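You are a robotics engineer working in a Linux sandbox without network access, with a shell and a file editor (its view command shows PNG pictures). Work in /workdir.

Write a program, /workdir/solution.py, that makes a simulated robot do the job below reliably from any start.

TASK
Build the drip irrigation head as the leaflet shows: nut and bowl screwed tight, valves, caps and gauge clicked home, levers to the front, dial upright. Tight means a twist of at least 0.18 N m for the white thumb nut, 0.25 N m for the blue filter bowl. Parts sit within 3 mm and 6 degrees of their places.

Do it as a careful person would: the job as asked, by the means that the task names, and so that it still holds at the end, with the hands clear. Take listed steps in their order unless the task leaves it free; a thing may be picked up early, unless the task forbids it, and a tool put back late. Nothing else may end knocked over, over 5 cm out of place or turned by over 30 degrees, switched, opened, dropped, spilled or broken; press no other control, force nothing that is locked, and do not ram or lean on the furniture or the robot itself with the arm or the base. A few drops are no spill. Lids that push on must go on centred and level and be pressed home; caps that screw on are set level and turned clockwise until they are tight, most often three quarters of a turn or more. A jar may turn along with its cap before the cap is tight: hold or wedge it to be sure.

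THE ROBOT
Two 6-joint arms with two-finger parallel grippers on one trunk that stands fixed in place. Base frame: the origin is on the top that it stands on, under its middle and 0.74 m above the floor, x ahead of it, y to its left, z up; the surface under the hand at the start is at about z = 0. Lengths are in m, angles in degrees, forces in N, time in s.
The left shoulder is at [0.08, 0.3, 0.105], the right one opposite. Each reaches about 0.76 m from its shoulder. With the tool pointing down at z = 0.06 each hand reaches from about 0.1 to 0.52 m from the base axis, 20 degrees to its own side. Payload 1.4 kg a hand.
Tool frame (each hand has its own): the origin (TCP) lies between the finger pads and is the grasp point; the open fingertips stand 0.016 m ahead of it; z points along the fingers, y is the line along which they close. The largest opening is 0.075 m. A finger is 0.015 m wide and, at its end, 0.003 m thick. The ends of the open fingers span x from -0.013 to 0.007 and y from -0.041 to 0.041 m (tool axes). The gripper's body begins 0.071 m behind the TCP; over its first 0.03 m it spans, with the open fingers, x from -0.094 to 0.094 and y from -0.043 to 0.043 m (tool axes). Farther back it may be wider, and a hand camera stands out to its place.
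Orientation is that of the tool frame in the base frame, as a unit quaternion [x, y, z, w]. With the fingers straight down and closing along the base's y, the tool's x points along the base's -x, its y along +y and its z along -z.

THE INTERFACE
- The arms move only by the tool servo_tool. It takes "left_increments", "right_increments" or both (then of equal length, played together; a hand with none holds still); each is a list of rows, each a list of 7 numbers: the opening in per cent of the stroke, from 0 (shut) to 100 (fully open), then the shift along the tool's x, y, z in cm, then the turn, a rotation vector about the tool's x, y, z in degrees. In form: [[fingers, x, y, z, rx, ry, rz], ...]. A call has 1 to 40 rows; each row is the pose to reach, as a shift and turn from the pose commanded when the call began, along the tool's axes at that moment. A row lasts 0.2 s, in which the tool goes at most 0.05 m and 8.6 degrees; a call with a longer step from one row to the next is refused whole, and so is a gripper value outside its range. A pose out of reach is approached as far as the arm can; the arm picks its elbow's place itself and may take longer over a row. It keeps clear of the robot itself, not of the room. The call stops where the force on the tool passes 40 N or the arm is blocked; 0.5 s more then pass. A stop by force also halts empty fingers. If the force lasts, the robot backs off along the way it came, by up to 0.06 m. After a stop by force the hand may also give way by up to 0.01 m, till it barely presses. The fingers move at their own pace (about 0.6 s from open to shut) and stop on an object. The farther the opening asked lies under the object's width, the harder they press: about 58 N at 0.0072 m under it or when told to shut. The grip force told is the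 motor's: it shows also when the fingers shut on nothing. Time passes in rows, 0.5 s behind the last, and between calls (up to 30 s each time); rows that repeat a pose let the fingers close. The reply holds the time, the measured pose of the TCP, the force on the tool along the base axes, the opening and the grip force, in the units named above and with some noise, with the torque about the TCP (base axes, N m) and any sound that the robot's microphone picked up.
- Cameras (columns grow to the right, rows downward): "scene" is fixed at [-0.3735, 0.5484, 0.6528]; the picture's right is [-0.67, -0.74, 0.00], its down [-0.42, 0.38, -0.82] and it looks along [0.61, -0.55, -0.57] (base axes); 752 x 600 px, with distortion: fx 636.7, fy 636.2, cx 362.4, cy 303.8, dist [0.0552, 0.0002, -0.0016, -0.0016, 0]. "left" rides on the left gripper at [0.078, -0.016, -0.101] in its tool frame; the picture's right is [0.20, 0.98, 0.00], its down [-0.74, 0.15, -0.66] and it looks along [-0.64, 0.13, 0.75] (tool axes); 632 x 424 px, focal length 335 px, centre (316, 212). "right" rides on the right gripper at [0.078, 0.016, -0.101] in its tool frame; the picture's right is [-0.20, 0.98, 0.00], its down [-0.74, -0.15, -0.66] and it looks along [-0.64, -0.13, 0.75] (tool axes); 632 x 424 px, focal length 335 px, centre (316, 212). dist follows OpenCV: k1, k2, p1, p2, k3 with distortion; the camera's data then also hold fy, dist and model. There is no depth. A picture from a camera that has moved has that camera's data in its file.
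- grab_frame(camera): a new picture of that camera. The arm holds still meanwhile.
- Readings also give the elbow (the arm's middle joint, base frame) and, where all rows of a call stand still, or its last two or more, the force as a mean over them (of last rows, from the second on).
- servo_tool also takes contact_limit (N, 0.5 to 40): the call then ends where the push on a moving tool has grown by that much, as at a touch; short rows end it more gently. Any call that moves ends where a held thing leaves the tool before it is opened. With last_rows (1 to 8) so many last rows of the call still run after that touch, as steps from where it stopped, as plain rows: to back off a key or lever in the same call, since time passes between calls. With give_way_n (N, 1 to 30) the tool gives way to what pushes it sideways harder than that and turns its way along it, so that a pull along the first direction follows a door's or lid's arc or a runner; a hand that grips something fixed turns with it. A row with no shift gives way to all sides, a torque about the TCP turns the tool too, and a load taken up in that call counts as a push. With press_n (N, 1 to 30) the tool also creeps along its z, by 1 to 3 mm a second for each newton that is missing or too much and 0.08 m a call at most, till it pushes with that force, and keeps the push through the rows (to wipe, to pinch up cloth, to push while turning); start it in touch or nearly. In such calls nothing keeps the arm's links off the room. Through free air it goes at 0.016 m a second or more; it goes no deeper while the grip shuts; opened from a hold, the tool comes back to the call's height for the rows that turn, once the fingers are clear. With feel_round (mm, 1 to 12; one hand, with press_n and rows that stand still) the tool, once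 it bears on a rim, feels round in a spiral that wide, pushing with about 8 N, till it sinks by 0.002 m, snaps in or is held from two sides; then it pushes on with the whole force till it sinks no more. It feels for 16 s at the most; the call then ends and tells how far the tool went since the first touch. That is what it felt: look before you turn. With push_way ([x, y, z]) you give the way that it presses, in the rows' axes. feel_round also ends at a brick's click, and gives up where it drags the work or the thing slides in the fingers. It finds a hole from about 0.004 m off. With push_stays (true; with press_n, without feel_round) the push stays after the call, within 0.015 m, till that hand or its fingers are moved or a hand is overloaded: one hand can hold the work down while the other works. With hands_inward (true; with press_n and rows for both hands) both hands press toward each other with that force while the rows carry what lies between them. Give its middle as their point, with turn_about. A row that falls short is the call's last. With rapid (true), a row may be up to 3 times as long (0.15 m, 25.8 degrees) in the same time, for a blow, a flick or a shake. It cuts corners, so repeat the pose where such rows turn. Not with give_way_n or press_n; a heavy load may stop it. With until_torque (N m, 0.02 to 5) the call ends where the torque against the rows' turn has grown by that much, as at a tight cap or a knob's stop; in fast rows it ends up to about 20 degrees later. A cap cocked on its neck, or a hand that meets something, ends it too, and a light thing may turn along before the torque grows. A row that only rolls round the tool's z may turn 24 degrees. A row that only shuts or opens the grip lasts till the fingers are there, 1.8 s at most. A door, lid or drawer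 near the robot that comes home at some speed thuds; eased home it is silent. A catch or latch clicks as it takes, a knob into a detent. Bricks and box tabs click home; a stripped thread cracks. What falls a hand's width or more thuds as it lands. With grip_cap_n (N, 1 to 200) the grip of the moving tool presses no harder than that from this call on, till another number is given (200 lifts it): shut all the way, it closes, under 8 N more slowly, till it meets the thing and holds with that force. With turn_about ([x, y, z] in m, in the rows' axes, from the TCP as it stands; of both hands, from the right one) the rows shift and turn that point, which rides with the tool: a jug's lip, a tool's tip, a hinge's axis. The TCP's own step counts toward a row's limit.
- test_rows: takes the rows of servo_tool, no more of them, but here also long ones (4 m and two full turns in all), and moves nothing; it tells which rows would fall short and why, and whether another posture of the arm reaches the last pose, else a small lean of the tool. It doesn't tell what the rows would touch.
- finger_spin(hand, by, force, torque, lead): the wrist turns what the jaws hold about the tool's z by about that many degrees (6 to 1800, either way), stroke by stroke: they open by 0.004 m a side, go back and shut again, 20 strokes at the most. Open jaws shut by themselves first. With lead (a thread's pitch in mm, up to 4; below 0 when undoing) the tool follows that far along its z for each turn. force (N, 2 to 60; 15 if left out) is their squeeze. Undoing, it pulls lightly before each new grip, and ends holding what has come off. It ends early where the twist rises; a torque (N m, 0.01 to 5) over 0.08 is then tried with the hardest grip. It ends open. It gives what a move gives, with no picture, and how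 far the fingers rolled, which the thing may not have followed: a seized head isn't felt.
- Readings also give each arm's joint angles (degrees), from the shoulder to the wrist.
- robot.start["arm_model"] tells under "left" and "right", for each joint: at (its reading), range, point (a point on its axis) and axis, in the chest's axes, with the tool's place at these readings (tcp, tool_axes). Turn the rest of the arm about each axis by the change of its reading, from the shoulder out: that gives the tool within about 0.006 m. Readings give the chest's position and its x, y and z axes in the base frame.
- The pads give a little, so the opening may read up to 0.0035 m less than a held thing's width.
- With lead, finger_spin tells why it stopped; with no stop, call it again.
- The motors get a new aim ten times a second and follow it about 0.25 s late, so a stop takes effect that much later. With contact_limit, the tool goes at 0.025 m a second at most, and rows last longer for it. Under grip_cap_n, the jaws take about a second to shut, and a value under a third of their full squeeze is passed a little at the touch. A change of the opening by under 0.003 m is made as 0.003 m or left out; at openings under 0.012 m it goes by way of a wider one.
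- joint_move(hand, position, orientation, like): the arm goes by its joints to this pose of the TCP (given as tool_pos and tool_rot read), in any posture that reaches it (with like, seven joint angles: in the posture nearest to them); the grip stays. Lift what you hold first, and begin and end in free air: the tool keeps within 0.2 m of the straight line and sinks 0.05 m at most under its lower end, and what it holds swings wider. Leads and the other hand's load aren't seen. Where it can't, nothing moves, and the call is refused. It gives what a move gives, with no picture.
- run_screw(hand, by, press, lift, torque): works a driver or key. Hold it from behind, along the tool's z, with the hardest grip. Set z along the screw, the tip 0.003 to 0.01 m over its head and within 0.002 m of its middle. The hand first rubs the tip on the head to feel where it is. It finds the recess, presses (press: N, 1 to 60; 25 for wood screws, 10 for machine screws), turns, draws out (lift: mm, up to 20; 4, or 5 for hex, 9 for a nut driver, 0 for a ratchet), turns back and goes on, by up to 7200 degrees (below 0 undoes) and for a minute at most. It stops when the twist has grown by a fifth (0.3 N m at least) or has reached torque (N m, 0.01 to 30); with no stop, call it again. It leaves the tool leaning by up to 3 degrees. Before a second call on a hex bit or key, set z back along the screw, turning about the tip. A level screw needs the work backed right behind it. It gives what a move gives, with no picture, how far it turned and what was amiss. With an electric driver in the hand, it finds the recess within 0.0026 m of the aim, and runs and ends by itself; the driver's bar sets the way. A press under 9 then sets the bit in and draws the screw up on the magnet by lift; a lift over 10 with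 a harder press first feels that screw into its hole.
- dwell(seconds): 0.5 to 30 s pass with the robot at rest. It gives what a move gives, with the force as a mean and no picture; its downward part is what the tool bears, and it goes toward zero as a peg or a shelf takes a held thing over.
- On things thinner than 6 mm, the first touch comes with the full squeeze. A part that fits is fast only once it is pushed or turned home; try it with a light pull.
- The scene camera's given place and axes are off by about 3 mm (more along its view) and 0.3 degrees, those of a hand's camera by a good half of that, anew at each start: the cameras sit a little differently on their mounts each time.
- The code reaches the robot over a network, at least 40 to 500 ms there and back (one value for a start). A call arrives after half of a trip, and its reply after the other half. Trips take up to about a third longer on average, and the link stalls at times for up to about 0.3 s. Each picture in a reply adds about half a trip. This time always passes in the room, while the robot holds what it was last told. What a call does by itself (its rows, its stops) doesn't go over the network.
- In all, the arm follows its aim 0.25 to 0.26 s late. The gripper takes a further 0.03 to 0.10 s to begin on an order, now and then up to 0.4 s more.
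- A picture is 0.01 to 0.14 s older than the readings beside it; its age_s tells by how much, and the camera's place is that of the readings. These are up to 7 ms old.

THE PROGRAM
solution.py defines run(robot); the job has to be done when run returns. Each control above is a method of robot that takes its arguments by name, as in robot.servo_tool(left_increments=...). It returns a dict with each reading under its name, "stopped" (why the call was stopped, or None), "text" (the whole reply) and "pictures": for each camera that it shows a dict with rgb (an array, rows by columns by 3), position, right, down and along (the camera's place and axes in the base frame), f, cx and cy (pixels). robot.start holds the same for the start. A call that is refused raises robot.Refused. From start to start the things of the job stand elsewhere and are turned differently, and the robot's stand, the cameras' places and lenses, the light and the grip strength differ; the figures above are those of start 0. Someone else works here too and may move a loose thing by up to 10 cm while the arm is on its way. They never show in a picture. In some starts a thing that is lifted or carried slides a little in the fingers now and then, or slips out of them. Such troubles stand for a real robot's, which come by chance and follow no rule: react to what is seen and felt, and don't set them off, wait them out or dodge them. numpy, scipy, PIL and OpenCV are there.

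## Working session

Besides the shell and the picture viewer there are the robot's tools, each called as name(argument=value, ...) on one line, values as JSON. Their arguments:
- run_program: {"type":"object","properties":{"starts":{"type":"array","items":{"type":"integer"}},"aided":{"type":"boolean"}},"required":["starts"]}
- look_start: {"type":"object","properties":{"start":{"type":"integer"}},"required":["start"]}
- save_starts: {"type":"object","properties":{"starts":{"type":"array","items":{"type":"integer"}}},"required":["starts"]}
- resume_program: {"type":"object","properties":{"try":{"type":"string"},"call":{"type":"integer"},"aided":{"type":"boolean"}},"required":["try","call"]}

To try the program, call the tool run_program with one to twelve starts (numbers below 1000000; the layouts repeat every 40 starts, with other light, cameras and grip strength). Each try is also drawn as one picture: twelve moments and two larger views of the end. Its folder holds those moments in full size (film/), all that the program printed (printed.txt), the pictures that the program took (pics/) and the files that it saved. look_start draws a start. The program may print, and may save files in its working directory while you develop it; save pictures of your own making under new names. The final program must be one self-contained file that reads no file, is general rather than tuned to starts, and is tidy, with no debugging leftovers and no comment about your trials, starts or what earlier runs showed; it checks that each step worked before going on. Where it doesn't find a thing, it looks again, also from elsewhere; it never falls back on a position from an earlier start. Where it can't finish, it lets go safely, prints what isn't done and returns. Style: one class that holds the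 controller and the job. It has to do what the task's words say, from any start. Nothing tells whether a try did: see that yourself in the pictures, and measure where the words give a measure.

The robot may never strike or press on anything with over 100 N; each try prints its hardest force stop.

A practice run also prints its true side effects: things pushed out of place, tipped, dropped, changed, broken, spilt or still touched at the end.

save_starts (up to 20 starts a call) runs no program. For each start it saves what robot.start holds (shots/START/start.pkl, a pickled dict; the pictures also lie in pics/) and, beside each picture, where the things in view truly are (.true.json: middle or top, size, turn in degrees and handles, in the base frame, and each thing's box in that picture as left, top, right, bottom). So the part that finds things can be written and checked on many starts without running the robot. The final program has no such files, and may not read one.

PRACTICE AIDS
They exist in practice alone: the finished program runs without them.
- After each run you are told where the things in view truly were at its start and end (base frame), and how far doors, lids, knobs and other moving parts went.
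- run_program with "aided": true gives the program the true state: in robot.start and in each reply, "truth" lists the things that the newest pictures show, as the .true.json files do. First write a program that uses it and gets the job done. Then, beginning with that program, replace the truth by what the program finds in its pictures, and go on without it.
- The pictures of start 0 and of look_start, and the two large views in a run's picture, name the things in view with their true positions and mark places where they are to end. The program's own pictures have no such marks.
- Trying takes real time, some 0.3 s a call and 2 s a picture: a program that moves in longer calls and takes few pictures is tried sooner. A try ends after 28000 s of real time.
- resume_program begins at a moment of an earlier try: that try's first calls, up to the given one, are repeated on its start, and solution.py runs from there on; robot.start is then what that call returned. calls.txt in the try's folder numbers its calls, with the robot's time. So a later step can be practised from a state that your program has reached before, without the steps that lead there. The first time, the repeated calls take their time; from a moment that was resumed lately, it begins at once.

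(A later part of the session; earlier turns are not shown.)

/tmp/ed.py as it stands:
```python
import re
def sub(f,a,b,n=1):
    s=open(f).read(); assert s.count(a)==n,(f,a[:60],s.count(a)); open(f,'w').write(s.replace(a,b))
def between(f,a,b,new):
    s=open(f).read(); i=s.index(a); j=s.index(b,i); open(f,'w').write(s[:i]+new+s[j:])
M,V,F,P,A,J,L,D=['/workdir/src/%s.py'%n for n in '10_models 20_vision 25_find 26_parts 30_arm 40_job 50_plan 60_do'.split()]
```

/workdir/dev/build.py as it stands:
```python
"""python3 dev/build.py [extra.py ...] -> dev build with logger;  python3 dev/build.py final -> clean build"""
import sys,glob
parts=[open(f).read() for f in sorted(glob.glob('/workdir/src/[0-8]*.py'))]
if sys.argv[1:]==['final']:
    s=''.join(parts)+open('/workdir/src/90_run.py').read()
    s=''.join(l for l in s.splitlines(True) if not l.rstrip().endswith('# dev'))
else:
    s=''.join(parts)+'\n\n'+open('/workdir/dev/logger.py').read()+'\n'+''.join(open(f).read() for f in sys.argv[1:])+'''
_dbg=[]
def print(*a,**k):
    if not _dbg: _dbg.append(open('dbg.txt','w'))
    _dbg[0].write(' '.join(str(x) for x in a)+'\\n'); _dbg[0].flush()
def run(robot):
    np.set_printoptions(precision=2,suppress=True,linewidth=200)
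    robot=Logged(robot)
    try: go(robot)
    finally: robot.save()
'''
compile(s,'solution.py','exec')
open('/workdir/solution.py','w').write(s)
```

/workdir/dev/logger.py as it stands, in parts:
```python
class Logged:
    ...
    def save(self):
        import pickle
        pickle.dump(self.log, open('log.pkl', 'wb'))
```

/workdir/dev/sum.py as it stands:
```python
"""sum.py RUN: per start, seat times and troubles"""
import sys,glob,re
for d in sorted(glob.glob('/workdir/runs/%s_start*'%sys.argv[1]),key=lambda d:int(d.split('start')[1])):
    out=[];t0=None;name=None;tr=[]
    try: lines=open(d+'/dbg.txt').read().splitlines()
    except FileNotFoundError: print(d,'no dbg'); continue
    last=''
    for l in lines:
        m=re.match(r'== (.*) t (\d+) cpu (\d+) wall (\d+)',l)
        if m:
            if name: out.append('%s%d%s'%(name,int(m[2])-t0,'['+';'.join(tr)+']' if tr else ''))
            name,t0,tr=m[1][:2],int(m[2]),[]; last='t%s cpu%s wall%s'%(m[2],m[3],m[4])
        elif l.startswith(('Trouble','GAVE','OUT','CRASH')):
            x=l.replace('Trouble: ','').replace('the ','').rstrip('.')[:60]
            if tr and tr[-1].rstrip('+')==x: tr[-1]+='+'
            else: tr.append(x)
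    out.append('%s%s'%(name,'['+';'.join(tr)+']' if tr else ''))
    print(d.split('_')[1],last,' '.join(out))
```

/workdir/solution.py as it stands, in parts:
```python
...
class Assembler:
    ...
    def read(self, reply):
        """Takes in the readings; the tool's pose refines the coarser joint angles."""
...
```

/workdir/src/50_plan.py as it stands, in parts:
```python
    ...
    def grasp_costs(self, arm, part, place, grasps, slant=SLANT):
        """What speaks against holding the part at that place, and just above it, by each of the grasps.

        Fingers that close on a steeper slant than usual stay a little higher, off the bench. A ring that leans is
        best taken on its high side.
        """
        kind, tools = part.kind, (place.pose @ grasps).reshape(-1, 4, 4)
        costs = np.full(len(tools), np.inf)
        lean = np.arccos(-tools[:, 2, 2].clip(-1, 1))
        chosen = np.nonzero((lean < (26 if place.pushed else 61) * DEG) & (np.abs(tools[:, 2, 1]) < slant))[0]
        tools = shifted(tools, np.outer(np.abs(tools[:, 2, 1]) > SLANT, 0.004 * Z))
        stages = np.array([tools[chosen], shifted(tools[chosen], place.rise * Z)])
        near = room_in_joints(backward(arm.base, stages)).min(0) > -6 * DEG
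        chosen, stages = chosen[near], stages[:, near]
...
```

```bash
cd /workdir; python3 dev/sum.py 044 | cut -c1-400; python3 - <<'E'
import re,glob
rows=[]
for f in sorted(glob.glob('/workdir/runs/044_start*/dbg.txt')):
    cur=None;kind=''
    for l in open(f):
        if l.startswith('=='): kind=l.split()[1]
        m=re.match(r'  to (\w+) \[(.*?)\] lean (\d+)',l)
        if m:
            z=float(m.group(2).split()[2]); cur=[f.split('/')[3],kind,int(m.group(3)),0,True] if m.group(1)=='spare' and abs(z-8)<0.3 else None
            if cur: rows.append(cur)
        elif cur and 'over rim' in l: cur[3]+=1
        elif cur and 'does not go in' in l: cur[4]=False
print(rows)
E
grep -B6 -A4 "    !.*force\|    !.*40" runs/044_start490/dbg.txt | cut -c1-200 | head -40
```

```text
start215 t1628 cpu87 wall2585 ri122 pa41 pa47 pa50 pa51 nu313 bo216 ga117 ca44 re47 bl46 ye59 gr53 he54 he53 he95 he139 en
start238 t1683 cpu116 wall2559 ri67 pa49 pa41 pa45 pa39 nu296 bo295[bowl slipped out of fingers] ga119 ca66 re66 bl44 ye45 gr39 he48 he57 he124 he92 en
start335 t1414 cpu91 wall2230 ri86 pa42 pa31 pa38 pa43 nu279 bo202 ga103[gauge slipped out of fingers] ca42 re46 bl35 ye53 gr53 he45 he41 he79 he116 en
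start337 t1710 cpu117 wall2597 ri141 pa54 pa54 pa40 pa42 nu312 bo253 ga209 ca44 re72 bl66 ye49 gr49 he49 he45 he44 he81 en
start490 t1476 cpu81 wall2332 ri80 pa46 pa47 pa51 pa51 nu309 bo233 ga140 ca44 re45 bl38 ye45 gr36 he40 he47 he73 he72 en
start499 t1318 cpu65 wall2071 ri52 pa38 pa43 pa45 pa46 nu288 bo182 ga85 ca36 re40 bl41 ye97 gr38 he39 he41 he45 he77 en
start504 t1612 cpu108 wall2625 ri59 pa39 pa46 pa57[pack is not where it was seen] pa69[pack is not where it was seen] nu405 bo216 ga123[gauge does not show clearly] ca51[cap is not where it was seen] re56 bl65 ye42 gr37 he51 he55 he54 he111 en
start507 t1531 cpu75 wall2522 ri59 pa47 pa51 pa44 pa43 nu309 bo289[bowl slipped out of fingers] ga56 ca53 re61 bl48 ye47 gr144 he54 he58 he45 he46 en
[['044_start215', 'gauge', 50, 2, True], ['044_start238', 'gauge', 29, 2, True], ['044_start335', 'gauge', 50, 1, True], ['044_start490', 'gauge', 45, 1, True], ['044_start499', 'gauge', 34, 1, True], ['044_start499', 'yellow', 45, 2, True], ['044_start504', 'gauge', 44, 2, True], ['044_start507', 'green', 49, 4, True]]
  load 0.64 1.3 [ 1.29  0.08 -0.13  0.06  1.34  1.85] slid 0.64 [ 1.37  0.07 -0.04  0.06  1.51  1.89] | T d=[ 1.  0. -1.] yaw -90 tilt 0 z 37
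  load 0.60 1.4 [ 1.48  0.18 -0.01 -0.08  1.62  0.05] slid 0.61 [ 1.66  0.16  0.2  -0.06  2.01  0.06] | T d=[ 1. -0. -1.] yaw -89 tilt 1 z 70
  to final [ 269.56 -245.89   46.  ] lean 2
  load 0.56 1.2 [ 1.35  0.13 -0.03 -0.01  1.42 -0.03] slid 0.57 [ 1.52  0.12  0.19 -0.01  1.8  -0.05] | T d=[ 0.  0. -0.] yaw -90 tilt 3 z 59
  over rim 58 [ 0.25 -0.31 15.39  0.36 -2.23 -0.  ]
  sunk 0 [-0.66  0.02  7.04  0.16 -0.57  0.03] 7.8999999999999995 | T d=[-1.  0.  7.] yaw -90 tilt 1 z 53
    ! 1156.9 stopped in row 3 (right hand): the force on the tool passed its limit at 40 N (the readings are from after the stop); the commanded pose is now the measured one snap [0.9 0.5 2.7]
  pushed 20 [0.9 0.5 2.7] [ 269.15 -245.99   44.68] | T d=[ 0.  0. -1.] yaw -89 tilt 1 z 44
== yellow valve t 1163 cpu 59 wall 1612
  seen yellow valve q 2.8 turn_known True | T d=[ 0. -0. -0.] yaw -90 tilt 0 z 8
  plan right 0.8 lean 2 change [-0.89 -5.41  2.19 -1.24 -3.38 -0.64]
```

```bash
cd /workdir && sed -n '/def grasp_costs/,/kind, tools = /p' src/50_plan.py && python3 - <<'E'
exec(open('/tmp/ed.py').read())
sub(L,"""        Fingers that close on a steeper slant than usual stay a little higher, off the bench. A ring that leans is
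        best taken on its high side.
""","""        Fingers that close on a steeper slant than usual stay a little higher, off the bench. A hand that pushes
        needs more room, one that leans far aims poorly at a rim, and a ring that leans is best taken on its high side.
""")
E
python3 dev/build.py final && python3 dev/names.py | grep -v "unused local"; awk 'length>120' solution.py; grep -c "dev\b" solution.py; cp solution.py v/final_045.py; rm -rf src_bak_045; cp -r src src_bak_045; diff v/final_040.py solution.py
```

```text
    def grasp_costs(self, arm, part, place, grasps, slant=SLANT):
        """What speaks against holding the part at that place, and just above it, by each of the grasps.

        Fingers that close on a steeper slant than usual stay a little higher, off the bench. A ring that leans is
        best taken on its high side.
        """
        kind, tools = part.kind, (place.pose @ grasps).reshape(-1, 4, 4)
0
259,260c259,261
< GAUGE = part_kind("gauge", "black", joined(rod((0, 13.2), 6.2, "brass"), rod((13.2, 27.2), 9, "brass"),
<                                            rod((27.2, 43.4), 23.6, "black"), rod((43.4, 43.8), 21.7, "white")),
---
> GAUGE = part_kind("gauge", "black", joined(rod((0, 13.7), 6.3, "brass"), rod((13.7, 25.5), 9.8, "brass"),
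>                                            rod((25.5, 27.2), 22, "black"), rod((27.2, 43.4), 23.6, "black"),
>                                            rod((43.4, 43.8), 21.7, "white")),
1067,1068c1068,1069
<                                               (-4, 3, 3.5, (-17, -7, 3.5)), (-18, 4.5, 5, (-26, -12, 2)),
<                                               (-34, 7.5, 8, (-36, -18, -1)), (-52, 11, 11.5, (-48, -26, -4)))
---
>                                               (-4, 3, 3.5, (-17, -7, 3.5)), (-18, 4.5, 5, (-31, -14, 2)),
>                                               (-34, 7.5, 8, (-46, -31, -16, -1)), (-52, 11, 11.5, (-64, -44, -24, -4)))
1832,1833c1833,1834
<         Fingers that close on a steeper slant than usual stay a little higher, off the bench. A ring that leans is
<         best taken on its high side.
---
>         Fingers that close on a steeper slant than usual stay a little higher, off the bench. A hand that pushes
>         needs more room, one that leans far aims poorly at a rim, and a ring that leans is best taken on its high side.
1851a1853
>             rooms[:, FINGERTIP_BALLS:-1] -= 0.003 * place.pushed
1854a1857
>             cost += bool(place.rims) * np.maximum(lean[chosen] / (5 * DEG) - 9, 0) ** 2
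```

run_program(starts=[338,340,341,343,344,345,346,349,351,352,353,354])

```text
start 338: the program ran to its end; ended at 1500 s after 691 calls; force stops 0; side effects: none; picture: runs/045_start338/film.png
truly, at the start (base frame, m): red sealing ring middle [0.25, 0.52, 0.015], turned -90.0 degrees; orange filter pack middle [0.458, 0.072, 0.007], turned 174.0 degrees; orange filter pack middle [0.652, 0.432, 0.007], turned -41.0 degrees; orange filter pack middle [0.061, 0.466, 0.007], turned -57.0 degrees; orange filter pack middle [0.525, 0.431, 0.007], turned -109.0 degrees; white thumb nut middle [0.355, 0.51, 0.008], turned 61.0 degrees; blue filter bowl middle [0.443, 0.415, 0.029], turned -99.0 degrees; small white cap middle [0.357, 0.292, 0.009], turned 178.0 degrees; pressure gauge middle [0.425, 0.244, 0.017], turned 153.0 degrees; red valve middle [0.392, -0.025, 0.042], turned -90.0 degrees; black outlet head middle [0.126, -0.06, 0.016], turned -61.0 degrees; blue valve middle [0.392, 0.105, 0.042], turned -90.0 degrees; black outlet head middle [0.237, -0.072, 0.013], turned -71.0 degrees; yellow valve middle [0.392, -0.09, 0.042], turned -90.0 degrees; black outlet head middle [0.325, -0.027, 0.013], turned -176.0 degrees; green valve middle [0.392, 0.04, 0.042], turned -90.0 degrees
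truly, at the end (base frame, m): red sealing ring middle [0.27, 0.365, 0.053], turned 161.0 degrees; blue filter bowl middle [0.27, 0.365, 0.111], turned 159.0 degrees; small white cap middle [0.27, 0.365, 0.164], turned -77.0 degrees; pressure gauge middle [0.27, 0.28, 0.066], turned -90.0 degrees; red valve middle [0.262, 0.21, 0.078], turned -91.0 degrees; black outlet head middle [0.27, 0.21, 0.116], turned -90.0 degrees; blue valve middle [0.262, 0.158, 0.078], turned -90.0 degrees; black outlet head middle [0.27, 0.106, 0.116], turned -1.0 degrees; yellow valve middle [0.262, 0.106, 0.078], turned -91.0 degrees; black outlet head middle [0.27, 0.054, 0.116], turned 92.0 degrees; green valve middle [0.262, 0.054, 0.078], turned -92.0 degrees; black outlet head middle [0.27, 0.158, 0.116], turned -87.0 degrees; drip manifold middle [0.27, 0.23, 0.07], turned -90.0 degrees
Trouble: the fingers did not close on the ring (gap 0 mm).
The head is built.

start 340: the program ran to its end; ended at 1476 s after 659 calls; force stops 0; side effects: none; picture: runs/045_start340/film.png
truly, at the start (base frame, m): red sealing ring middle [0.2, 0.57, 0.015], turned -90.0 degrees; orange filter pack middle [0.485, 0.52, 0.007], turned 171.0 degrees; orange filter pack middle [0.035, 0.446, 0.007], turned 119.0 degrees; orange filter pack middle [0.352, 0.573, 0.007], turned -161.0 degrees; orange filter pack middle [0.066, 0.61, 0.007], turned -49.0 degrees; white thumb nut middle [0.209, 0.703, 0.008], turned -112.0 degrees; blue filter bowl middle [0.35, 0.445, 0.029], turned 75.0 degrees; small white cap middle [0.352, 0.355, 0.009], turned 11.0 degrees; pressure gauge middle [0.35, 0.235, 0.03], turned -90.0 degrees; red valve middle [0.342, 0.025, 0.042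], turned -90.0 degrees; black outlet head middle [0.057, 0.15, 0.013], turned -58.0 degrees; blue valve middle [0.342, 0.155, 0.042], turned -90.0 degrees; black outlet head middle [0.105, -0.027, 0.013], turned -52.0 degrees; yellow valve middle [0.342, -0.04, 0.042], turned -90.0 degrees; black outlet head middle [0.29, -0.007, 0.016], turned -54.0 degrees; green valve middle [0.342, 0.09, 0.042], turned -90.0 degrees
truly, at the end (base frame, m): red sealing ring middle [0.219, 0.415, 0.053], turned -154.0 degrees; blue filter bowl middle [0.22, 0.415, 0.111], turned -141.0 degrees; small white cap middle [0.22, 0.415, 0.164], turned 10.0 degrees; pressure gauge middle [0.22, 0.33, 0.066], turned -90.0 degrees; red valve middle [0.212, 0.26, 0.078], turned -91.0 degrees; black outlet head middle [0.219, 0.156, 0.116], turned 2.0 degrees; blue valve middle [0.212, 0.208, 0.078], turned -92.0 degrees; black outlet head middle [0.219, 0.105, 0.117], turned -177.0 degrees; yellow valve middle [0.212, 0.156, 0.078], turned -91.0 degrees; black outlet head middle [0.22, 0.208, 0.116], turned -89.0 degrees; green valve middle [0.212, 0.104, 0.078], turned -90.0 degrees; black outlet head middle [0.22, 0.26, 0.116], turned -90.0 degrees; drip manifold middle [0.22, 0.28, 0.07], turned -90.0 degrees
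The head is built.

start 341: the program ran to its end; ended at 1331 s after 634 calls; force stops 0; side effects: none; picture: runs/045_start341/film.png
truly, at the start (base frame, m): red sealing ring middle [0.25, 0.32, 0.015], turned -90.0 degrees; orange filter pack middle [0.476, 0.129, 0.007], turned 104.0 degrees; orange filter pack middle [0.154, 0.015, 0.007], turned 176.0 degrees; orange filter pack middle [0.397, 0.292, 0.007], turned -29.0 degrees; orange filter pack middle [0.385, 0.481, 0.007], turned 22.0 degrees; white thumb nut middle [0.243, 0.453, 0.008], turned -78.0 degrees; blue filter bowl middle [0.56, 0.166, 0.056], turned -63.0 degrees; small white cap middle [0.442, 0.046, 0.009], turned -122.0 degrees; pressure gauge middle [0.4, -0.015, 0.03], turned -90.0 degrees; red valve middle [0.392, -0.225, 0.042], turned -90.0 degrees; black outlet head middle [0.147, -0.162, 0.013], turned 6.0 degrees; blue valve middle [0.392, -0.095, 0.042], turned -90.0 degrees; black outlet head middle [0.17, -0.254, 0.016], turned -121.0 degrees; yellow valve middle [0.392, -0.29, 0.042], turned -90.0 degrees; black outlet head middle [0.301, -0.278, 0.016], turned -70.0 degrees; green valve middle [0.392, -0.16, 0.042], turned -90.0 degrees
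truly, at the end (base frame, m): red sealing ring middle [0.269, 0.166, 0.053], turned -90.0 degrees; blue filter bowl middle [0.27, 0.165, 0.111], turned -69.0 degrees; small white cap middle [0.27, 0.165, 0.164], turned -121.0 degrees; pressure gauge middle [0.27, 0.08, 0.066], turned -90.0 degrees; red valve middle [0.262, 0.01, 0.078], turned -89.0 degrees; black outlet head middle [0.269, -0.146, 0.116], turned 0.0 degrees; blue valve middle [0.262, -0.042, 0.078], turned -89.0 degrees; black outlet head middle [0.27, -0.042, 0.116], turned 89.0 degrees; yellow valve middle [0.262, -0.094, 0.078], turned -89.0 degrees; black outlet head middle [0.27, 0.01, 0.116], turned 89.0 degrees; green valve middle [0.262, -0.146, 0.078], turned -89.0 degrees; black outlet head middle [0.269, -0.094, 0.116], turned 91.0 degrees
The head is built.

start 343: the program ran to its end; ended at 1607 s after 782 calls; force stops 0; side effects: none; picture: runs/045_start343/film.png
truly, at the start (base frame, m): red sealing ring middle [0.25, 0.32, 0.015], turned -90.0 degrees; orange filter pack middle [0.448, 0.084, 0.007], turned 44.0 degrees; orange filter pack middle [0.127, 0.11, 0.007], turned 130.0 degrees; orange filter pack middle [0.602, 0.207, 0.007], turned 145.0 degrees; orange filter pack middle [0.534, 0.411, 0.007], turned 121.0 degrees; white thumb nut middle [0.428, 0.339, 0.008], turned -81.0 degrees; blue filter bowl middle [0.392, 0.214, 0.056], turned -106.0 degrees; small white cap middle [0.347, 0.105, 0.009], turned -77.0 degrees; red valve middle [0.392, -0.225, 0.042], turned -90.0 degrees; black outlet head middle [0.158, -0.245, 0.013], turned -18.0 degrees; black outlet head middle [0.283, -0.344, 0.016], turned -91.0 degrees; yellow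 valve middle [0.392, -0.29, 0.042], turned -90.0 degrees; black outlet head middle [0.216, -0.255, 0.013], turned -16.0 degrees; green valve middle [0.392, -0.16, 0.042], turned -90.0 degrees; black outlet head middle [0.271, -0.252, 0.013], turned 90.0 degrees; drip manifold middle [0.27, 0.03, 0.07], turned -90.0 degrees
truly, at the end (base frame, m): red sealing ring middle [0.27, 0.166, 0.053], turned -67.0 degrees; blue filter bowl middle [0.27, 0.165, 0.111], turned -111.0 degrees; small white cap middle [0.27, 0.165, 0.164], turned -32.0 degrees; pressure gauge middle [0.27, 0.08, 0.066], turned -90.0 degrees; red valve middle [0.262, 0.01, 0.078], turned -90.0 degrees; black outlet head middle [0.27, -0.094, 0.117], turned -2.0 degrees; blue valve middle [0.262, -0.042, 0.078], turned -90.0 degrees; black outlet head middle [0.27, 0.01, 0.116], turned 87.0 degrees; yellow valve middle [0.262, -0.094, 0.078], turned -89.0 degrees; black outlet head middle [0.269, -0.145, 0.116], turned -94.0 degrees; green valve middle [0.262, -0.146, 0.078], turned -84.0 degrees; black outlet head middle [0.27, -0.042, 0.116], turned -179.0 degrees
Trouble: the fingers did not close on the pack (gap 0 mm).
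Trouble: the pack is not where it was seen.
Trouble: the head did not click home.
Trouble: the head does not show clearly.
The head is built.

start 344: the program ran to its end; ended at 1466 s after 705 calls; force stops 0; side effects: none; picture: runs/045_start344/film.png
truly, at the start (base frame, m): orange filter pack middle [0.48, 0.055, 0.007], turned 168.0 degrees; orange filter pack middle [0.473, 0.153, 0.007], turned 0.0 degrees; orange filter pack middle [0.331, 0.484, 0.007], turned 25.0 degrees; white thumb nut middle [0.404, 0.461, 0.008], turned 101.0 degrees; blue filter bowl middle [0.458, 0.34, 0.029], turned -115.0 degrees; small white cap middle [0.354, 0.201, 0.009], turned -110.0 degrees; pressure gauge middle [0.359, 0.111, 0.024], turned 100.0 degrees; red valve middle [0.392, -0.125, 0.042], turned -90.0 degrees; black outlet head middle [0.123, -0.096, 0.016], turned -54.0 degrees; blue valve middle [0.392, 0.005, 0.042], turned -90.0 degrees; black outlet head middle [0.179, -0.181, 0.016], turned -123.0 degrees; yellow valve middle [0.392, -0.19, 0.042], turned -90.0 degrees; black outlet head middle [0.316, -0.132, 0.013], turned -132.0 degrees; green valve middle [0.392, -0.06, 0.042], turned -90.0 degrees; black outlet head middle [0.355, -0.238, 0.016], turned -70.0 degrees; drip manifold middle [0.27, 0.13, 0.07], turned -90.0 degrees
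truly, at the end (base frame, m): blue filter bowl middle [0.27, 0.265, 0.111], turned -155.0 degrees; small white cap middle [0.27, 0.265, 0.164], turned -35.0 degrees; pressure gauge middle [0.27, 0.18, 0.066], turned -89.0 degrees; red valve middle [0.262, 0.11, 0.078], turned -90.0 degrees; black outlet head middle [0.27, 0.11, 0.116], turned 2.0 degrees; blue valve middle [0.262, 0.058, 0.078], turned -89.0 degrees; black outlet head middle [0.27, 0.058, 0.116], turned 178.0 degrees; yellow valve middle [0.262, 0.006, 0.078], turned -89.0 degrees; black outlet head middle [0.27, -0.046, 0.116], turned 179.0 degrees; green valve middle [0.262, -0.046, 0.078], turned -89.0 degrees; black outlet head middle [0.27, 0.006, 0.116], turned -92.0 degrees; drip manifold middle [0.27, 0.13, 0.07], turned -90.0 degrees
The head is built.

start 345: the program ran to its end; ended at 1408 s after 650 calls; force stops 1, the hardest at 40 N; side effects: none; picture: runs/045_start345/film.png
truly, at the start (base frame, m): red sealing ring middle [0.25, 0.22, 0.015], turned -90.0 degrees; orange filter pack middle [0.378, 0.07, 0.007], turned -156.0 degrees; orange filter pack middle [0.157, -0.076, 0.007], turned 48.0 degrees; orange filter pack middle [0.363, 0.155, 0.007], turned 79.0 degrees; orange filter pack middle [0.139, 0.207, 0.007], turned -63.0 degrees; white thumb nut middle [0.35, 0.348, 0.008], turned -153.0 degrees; blue filter bowl middle [0.539, 0.139, 0.029], turned 89.0 degrees; small white cap middle [0.356, -0.056, 0.009], turned -93.0 degrees; pressure gauge middle [0.439, -0.069, 0.017], turned -81.0 degrees; red valve middle [0.392, -0.325, 0.042], turned -90.0 degrees; blue valve middle [0.392, -0.195, 0.042], turned -90.0 degrees; black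 outlet head middle [0.19, -0.433, 0.016], turned -73.0 degrees; yellow valve middle [0.392, -0.39, 0.042], turned -90.0 degrees; black outlet head middle [0.311, -0.332, 0.013], turned 93.0 degrees; green valve middle [0.392, -0.26, 0.042], turned -90.0 degrees; black outlet head middle [0.305, -0.382, 0.016], turned -88.0 degrees
truly, at the end (base frame, m): red sealing ring middle [0.27, 0.066, 0.053], turned -175.0 degrees; blue filter bowl middle [0.27, 0.065, 0.111], turned 175.0 degrees; small white cap middle [0.27, 0.065, 0.164], turned -107.0 degrees; pressure gauge middle [0.27, -0.02, 0.066], turned -90.0 degrees; red valve middle [0.262, -0.09, 0.078], turned -89.0 degrees; black outlet head middle [0.27, -0.194, 0.116], turned 0.0 degrees; blue valve middle [0.262, -0.142, 0.078], turned -90.0 degrees; black outlet head middle [0.27, -0.09, 0.116], turned 0.0 degrees; yellow valve middle [0.262, -0.194, 0.078], turned -90.0 degrees; black outlet head middle [0.27, -0.246, 0.117], turned 180.0 degrees; green valve middle [0.262, -0.246, 0.078], turned -90.0 degrees; black outlet head middle [0.27, -0.142, 0.116], turned -89.0 degrees
Trouble: the gauge is not where it was seen.
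Trouble: the cap is not where it was seen.
The head is built.

start 346: the program ran to its end; ended at 1345 s after 679 calls; force stops 0; side effects: none; picture: runs/045_start346/film.png
truly, at the start (base frame, m): red sealing ring middle [0.25, 0.02, 0.015], turned -90.0 degrees; orange filter pack middle [0.151, 0.074, 0.007], turned 168.0 degrees; orange filter pack middle [0.163, -0.088, 0.007], turned 162.0 degrees; orange filter pack middle [0.326, 0.13, 0.007], turned -122.0 degrees; orange filter pack middle [0.42, -0.172, 0.007], turned -91.0 degrees; white thumb nut middle [0.327, 0.057, 0.008], turned 162.0 degrees; blue filter bowl middle [0.483, -0.038, 0.029], turned 40.0 degrees; small white cap middle [0.372, -0.229, 0.009], turned 28.0 degrees; pressure gauge middle [0.4, -0.315, 0.03], turned -90.0 degrees; red valve middle [0.392, -0.525, 0.042], turned -90.0 degrees; black outlet head middle [0.103, -0.429, 0.016], turned -112.0 degrees; blue valve middle [0.392, -0.395, 0.042], turned -90.0 degrees; black outlet head middle [0.114, -0.613, 0.016], turned -84.0 degrees; yellow valve middle [0.392, -0.59, 0.042], turned -90.0 degrees; black outlet head middle [0.186, -0.457, 0.016], turned -89.0 degrees; green valve middle [0.392, -0.46, 0.042], turned -90.0 degrees
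truly, at the end (base frame, m): red sealing ring middle [0.27, -0.135, 0.053], turned -166.0 degrees; orange filter pack middle [0.269, -0.135, 0.079], turned 163.0 degrees; orange filter pack middle [0.27, -0.135, 0.093], turned -92.0 degrees; white thumb nut middle [0.27, -0.135, 0.135], turned 157.0 degrees; blue filter bowl middle [0.27, -0.135, 0.111], turned 167.0 degrees; small white cap middle [0.27, -0.135, 0.164], turned 29.0 degrees; pressure gauge middle [0.27, -0.22, 0.066], turned -90.0 degrees; red valve middle [0.262, -0.29, 0.078], turned -89.0 degrees; black outlet head middle [0.269, -0.29, 0.117], turned -92.0 degrees; blue valve middle [0.262, -0.342, 0.078], turned -90.0 degrees; black outlet head middle [0.268, -0.393, 0.117], turned -91.0 degrees; yellow valve middle [0.261, -0.394, 0.078], turned -89.0 degrees; black outlet head middle [0.269, -0.342, 0.116], turned -92.0 degrees; green valve middle [0.262, -0.446, 0.078], turned -89.0 degrees; black outlet head middle [0.269, -0.445, 0.116], turned -91.0 degrees; drip manifold middle [0.27, -0.27, 0.07], turned -90.0 degrees
Trouble: the pack is not where it was seen.
The head is built.

start 349: the program ran to its end; ended at 1713 s after 707 calls; force stops 0; side effects: none; picture: runs/045_start349/film.png
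truly, at the start (base frame, m): red sealing ring middle [0.25, 0.22, 0.015], turned -90.0 degrees; orange filter pack middle [0.448, 0.09, 0.007], turned -177.0 degrees; orange filter pack middle [0.317, 0.333, 0.007], turned 39.0 degrees; orange filter pack middle [0.371, 0.176, 0.007], turned -52.0 degrees; orange filter pack middle [0.387, 0.013, 0.007], turned -125.0 degrees; white thumb nut middle [0.194, 0.352, 0.008], turned 137.0 degrees; blue filter bowl middle [0.485, 0.219, 0.029], turned -18.0 degrees; small white cap middle [0.395, -0.054, 0.009], turned 79.0 degrees; pressure gauge middle [0.4, -0.115, 0.03], turned -90.0 degrees; red valve middle [0.392, -0.325, 0.042], turned -90.0 degrees; black outlet head middle [0.214, -0.356, 0.013], turned 16.0 degrees; blue valve middle [0.392, -0.195, 0.042], turned -90.0 degrees; yellow valve middle [0.392, -0.39, 0.042], turned -90.0 degrees; black outlet head middle [0.306, -0.351, 0.013], turned 18.0 degrees; green valve middle [0.392, -0.26, 0.042], turned -90.0 degrees; black outlet head middle [0.308, -0.417, 0.013], turned -122.0 degrees
truly, at the end (base frame, m): blue filter bowl middle [0.27, 0.065, 0.111], turned 82.0 degrees; small white cap middle [0.27, 0.065, 0.164], turned 79.0 degrees; pressure gauge middle [0.27, -0.02, 0.066], turned -91.0 degrees; red valve middle [0.262, -0.09, 0.078], turned -90.0 degrees; black outlet head middle [0.27, -0.194, 0.116], turned -95.0 degrees; blue valve middle [0.262, -0.142, 0.078], turned -89.0 degrees; black outlet head middle [0.27, -0.09, 0.116], turned -179.0 degrees; yellow valve middle [0.262, -0.194, 0.078], turned -90.0 degrees; black outlet head middle [0.27, -0.142, 0.116], turned -1.0 degrees; green valve middle [0.262, -0.246, 0.078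], turned -89.0 degrees; black outlet head middle [0.269, -0.246, 0.116], turned 178.0 degrees
Trouble: the bowl is not where it was seen.
The head is built.

start 351: the program ran to its end; ended at 1392 s after 616 calls; force stops 1, the hardest at 40 N; side effects: none; picture: runs/045_start351/film.png
truly, at the start (base frame, m): red sealing ring middle [0.25, 0.22, 0.015], turned -90.0 degrees; orange filter pack middle [0.128, 0.04, 0.007], turned 21.0 degrees; orange filter pack middle [0.099, 0.115, 0.007], turned -175.0 degrees; orange filter pack middle [0.396, 0.065, 0.007], turned -8.0 degrees; orange filter pack middle [0.412, 0.143, 0.007], turned 56.0 degrees; white thumb nut middle [0.348, 0.274, 0.008], turned 29.0 degrees; blue filter bowl middle [0.46, 0.247, 0.029], turned -147.0 degrees; small white cap middle [0.364, -0.048, 0.009], turned -37.0 degrees; pressure gauge middle [0.4, -0.115, 0.03], turned -90.0 degrees; red valve middle [0.392, -0.325, 0.042], turned -90.0 degrees; black outlet head middle [0.184, -0.277, 0.016], turned -127.0 degrees; blue valve middle [0.392, -0.195, 0.042], turned -90.0 degrees; black outlet head middle [0.229, -0.387, 0.016], turned -88.0 degrees; yellow valve middle [0.392, -0.39, 0.042], turned -90.0 degrees; black outlet head middle [0.311, -0.339, 0.016], turned -76.0 degrees; green valve middle [0.392, -0.26, 0.042], turned -90.0 degrees
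truly, at the end (base frame, m): red sealing ring middle [0.27, 0.064, 0.053], turned -63.0 degrees; blue filter bowl middle [0.27, 0.065, 0.111], turned 71.0 degrees; small white cap middle [0.27, 0.065, 0.164], turned -8.0 degrees; pressure gauge middle [0.27, -0.02, 0.066], turned -90.0 degrees; red valve middle [0.262, -0.09, 0.078], turned -89.0 degrees; black outlet head middle [0.27, -0.194, 0.116], turned -87.0 degrees; blue valve middle [0.262, -0.142, 0.078], turned -90.0 degrees; black outlet head middle [0.27, -0.09, 0.116], turned -89.0 degrees; yellow valve middle [0.262, -0.194, 0.078], turned -90.0 degrees; black outlet head middle [0.27, -0.142, 0.116], turned -90.0 degrees; green valve middle [0.262, -0.246, 0.078], turned -90.0 degrees; black outlet head middle [0.27, -0.246, 0.116], turned -90.0 degrees
The head is built.

start 352: the program ran to its end; ended at 1334 s after 649 calls; force stops 0; side effects: none; picture: runs/045_start352/film.png
truly, at the start (base frame, m): red sealing ring middle [0.25, 0.12, 0.015], turned -90.0 degrees; orange filter pack middle [0.387, -0.079, 0.007], turned -114.0 degrees; orange filter pack middle [0.119, 0.166, 0.007], turned -135.0 degrees; orange filter pack middle [0.433, 0.271, 0.007], turned 12.0 degrees; orange filter pack middle [0.517, -0.046, 0.007], turned -129.0 degrees; white thumb nut middle [0.344, 0.155, 0.008], turned -82.0 degrees; blue filter bowl middle [0.406, 0.054, 0.056], turned -104.0 degrees; small white cap middle [0.36, -0.158, 0.009], turned 7.0 degrees; pressure gauge middle [0.4, -0.215, 0.03], turned -90.0 degrees; red valve middle [0.392, -0.425, 0.042], turned -90.0 degrees; black outlet head middle [0.196, -0.456, 0.013], turned -13.0 degrees; blue valve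 middle [0.392, -0.295, 0.042], turned -90.0 degrees; black outlet head middle [0.252, -0.475, 0.016], turned -87.0 degrees; yellow valve middle [0.392, -0.49, 0.042], turned -90.0 degrees; black outlet head middle [0.169, -0.314, 0.016], turned -119.0 degrees; green valve middle [0.392, -0.36, 0.042], turned -90.0 degrees
truly, at the end (base frame, m): red sealing ring middle [0.27, -0.034, 0.053], turned -103.0 degrees; orange filter pack middle [0.27, -0.035, 0.079], turned -114.0 degrees; orange filter pack middle [0.27, -0.034, 0.093], turned -135.0 degrees; orange filter pack middle [0.27, -0.035, 0.107], turned 13.0 degrees; orange filter pack middle [0.27, -0.035, 0.121], turned -131.0 degrees; white thumb nut middle [0.27, -0.035, 0.135], turned -131.0 degrees; blue filter bowl middle [0.27, -0.035, 0.111], turned -109.0 degrees; small white cap middle [0.27, -0.035, 0.164], turned 7.0 degrees; pressure gauge middle [0.27, -0.12, 0.066], turned -90.0 degrees; red valve middle [0.262, -0.19, 0.078], turned -89.0 degrees; black outlet head middle [0.269, -0.346, 0.116], turned -180.0 degrees; blue valve middle [0.262, -0.242, 0.078], turned -89.0 degrees; black outlet head middle [0.27, -0.19, 0.116], turned -89.0 degrees; yellow valve middle [0.262, -0.294, 0.078], turned -89.0 degrees; black outlet head middle [0.27, -0.294, 0.116], turned 179.0 degrees; green valve middle [0.262, -0.346, 0.078], turned -89.0 degrees
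The head is built.

start 353: the program ran to its end; ended at 1458 s after 603 calls; force stops 1, the hardest at 40 N; side effects: none; picture: runs/045_start353/film.png
truly, at the start (base frame, m): red sealing ring middle [0.2, 0.37, 0.015], turned -90.0 degrees; orange filter pack middle [0.378, 0.475, 0.007], turned -153.0 degrees; orange filter pack middle [0.526, 0.341, 0.007], turned -45.0 degrees; orange filter pack middle [0.326, 0.574, 0.007], turned 58.0 degrees; orange filter pack middle [0.398, 0.229, 0.007], turned -131.0 degrees; white thumb nut middle [0.158, 0.5, 0.008], turned -180.0 degrees; blue filter bowl middle [0.377, 0.342, 0.029], turned 163.0 degrees; small white cap middle [0.338, 0.117, 0.009], turned 162.0 degrees; pressure gauge middle [0.312, 0.025, 0.017], turned -113.0 degrees; red valve middle [0.342, -0.175, 0.042], turned -90.0 degrees; black outlet head middle [0.174, -0.214, 0.013], turned 132.0 degrees; blue valve middle [0.342, -0.045, 0.042], turned -90.0 degrees; black outlet head middle [0.087, -0.162, 0.016], turned -117.0 degrees; yellow valve middle [0.342, -0.24, 0.042], turned -90.0 degrees; black outlet head middle [0.248, -0.193, 0.016], turned -107.0 degrees; green valve middle [0.342, -0.11, 0.042], turned -90.0 degrees
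truly, at the end (base frame, m): red sealing ring middle [0.221, 0.215, 0.053], turned -158.0 degrees; blue filter bowl middle [0.22, 0.215, 0.111], turned -94.0 degrees; small white cap middle [0.22, 0.215, 0.164], turned -154.0 degrees; pressure gauge middle [0.22, 0.13, 0.066], turned -90.0 degrees; red valve middle [0.212, 0.06, 0.078], turned -89.0 degrees; black outlet head middle [0.219, -0.097, 0.117], turned -178.0 degrees; blue valve middle [0.212, 0.008, 0.078], turned -88.0 degrees; black outlet head middle [0.22, -0.044, 0.116], turned -180.0 degrees; yellow valve middle [0.212, -0.044, 0.078], turned -90.0 degrees; green valve middle [0.212, -0.096, 0.078], turned -88.0 degrees; black outlet head middle [0.22, 0.008, 0.117], turned -90.0 degrees; drip manifold middle [0.22, 0.08, 0.07], turned -90.0 degrees
The head is built.

start 354: the program ran to its end; ended at 1530 s after 697 calls; force stops 0; side effects: none; picture: runs/045_start354/film.png
truly, at the start (base frame, m): red sealing ring middle [0.25, 0.12, 0.015], turned -90.0 degrees; orange filter pack middle [0.289, 0.217, 0.007], turned -58.0 degrees; orange filter pack middle [0.095, 0.099, 0.007], turned 25.0 degrees; orange filter pack middle [0.145, -0.013, 0.007], turned -124.0 degrees; orange filter pack middle [0.388, 0.131, 0.007], turned -86.0 degrees; white thumb nut middle [0.223, 0.249, 0.008], turned -1.0 degrees; blue filter bowl middle [0.516, 0.162, 0.029], turned 54.0 degrees; small white cap middle [0.424, -0.097, 0.009], turned -126.0 degrees; pressure gauge middle [0.4, -0.215, 0.03], turned -90.0 degrees; red valve middle [0.392, -0.425, 0.042], turned -90.0 degrees; black outlet head middle [0.151, -0.436, 0.013], turned -106.0 degrees; blue valve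 middle [0.392, -0.295, 0.042], turned -90.0 degrees; black outlet head middle [0.228, -0.431, 0.016], turned -63.0 degrees; yellow valve middle [0.392, -0.49, 0.042], turned -90.0 degrees; black outlet head middle [0.284, -0.432, 0.013], turned -23.0 degrees; green valve middle [0.392, -0.36, 0.042], turned -90.0 degrees
truly, at the end (base frame, m): blue filter bowl middle [0.27, -0.035, 0.111], turned 49.0 degrees; small white cap middle [0.27, -0.035, 0.164], turned -96.0 degrees; pressure gauge middle [0.27, -0.12, 0.066], turned -90.0 degrees; red valve middle [0.262, -0.19, 0.078], turned -89.0 degrees; black outlet head middle [0.269, -0.294, 0.116], turned -2.0 degrees; blue valve middle [0.262, -0.242, 0.078], turned -89.0 degrees; black outlet head middle [0.27, -0.19, 0.116], turned -91.0 degrees; yellow valve middle [0.262, -0.294, 0.078], turned -89.0 degrees; black outlet head middle [0.27, -0.346, 0.116], turned -3.0 degrees; green valve middle [0.262, -0.346, 0.078], turned -90.0 degrees; black outlet head middle [0.27, -0.242, 0.116], turned -88.0 degrees; drip manifold middle [0.27, -0.17, 0.07], turned -90.0 degrees
Trouble: the pack is not where it was seen.
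The head is built.
```

```bash
cd /workdir/runs/045_start343 && ls; ls pics | wc -l; head -3 calls.txt | cut -c1-300; grep -n "snap\|stopped" calls.txt | cut -c1-160 | tail -20; ls film
```

```text
calls.txt
film
film.png
pics
printed.txt
solution.py
218
1 2.0 s servo_tool
2 3.4 s servo_tool
3 6.0 s servo_tool
00_0s.png
01_47s.png
02_97s.png
03_141s.png
04_230s.png
05_360s.png
06_570s.png
07_757s.png
08_933s.png
09_1093s.png
10_1359s.png
11_1607s.png
```

```bash
cd /workdir/runs/045_start343 && grep -n "grab_frame" calls.txt | awk '{print $1,$2}' | sed 's/^[0-9]*://' | tail -42 | tr '\n' ';'; ls pics/*.png | sort -t/ -k2 -n | tail -42 | tr '\n' ' '; python3 - <<'E'
from PIL import Image,ImageDraw
import glob,os
F=sorted(glob.glob('pics/*.png'),key=lambda f:int(os.path.basename(f).split('_')[0]))[-36:]
W,H=316,212; im=Image.new('RGB',(W*6,H*6))
for i,f in enumerate(F):
    p=Image.open(f).convert('RGB').resize((W,H),Image.LANCZOS); ImageDraw.Draw(p).text((3,3),os.path.basename(f)[:-4],fill=(255,255,0)); im.paste(p,(W*(i%6),H*(i//6)))
im.save('/workdir/v/a.png')
E
```

```text
425 964.1;436 981.6;442 991.0;444 994.8;450 1001.9;461 1018.6;469 1030.2;471 1033.3;473 1035.9;486 1064.2;493 1080.6;498 1086.5;510 1119.5;517 1134.4;527 1150.3;537 1166.9;543 1174.0;553 1187.8;569 1220.6;575 1235.6;583 1252.2;593 1271.1;605 1290.5;612 1304.5;618 1311.8;633 1341.5;640 1359.1;648 1377.0;654 1390.5;662 1404.1;672 1421.2;677 1427.3;691 1455.3;711 1493.9;722 1513.2;724 1518.3;727 1523.8;734 1537.5;740 1544.9;752 1560.7;764 1576.3;773 1588.9;pics/479_right.png pics/490_right.png pics/497_right.png pics/499_right.png pics/505_right.png pics/516_right.png pics/524_right.png pics/526_right.png pics/528_right.png pics/542_right.png pics/549_right.png pics/554_right.png pics/567_right.png pics/574_right.png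 pics/584_right.png pics/595_right.png pics/601_right.png pics/611_right.png pics/628_right.png pics/634_right.png pics/642_right.png pics/652_right.png pics/665_right.png pics/672_right.png pics/678_right.png pics/693_right.png pics/701_right.png pics/709_right.png pics/715_right.png pics/723_right.png pics/733_right.png pics/738_right.png pics/753_right.png pics/773_right.png pics/785_right.png pics/787_right.png pics/790_right.png pics/797_right.png pics/803_right.png pics/815_right.png pics/827_right.png pics/837_right.png 
```

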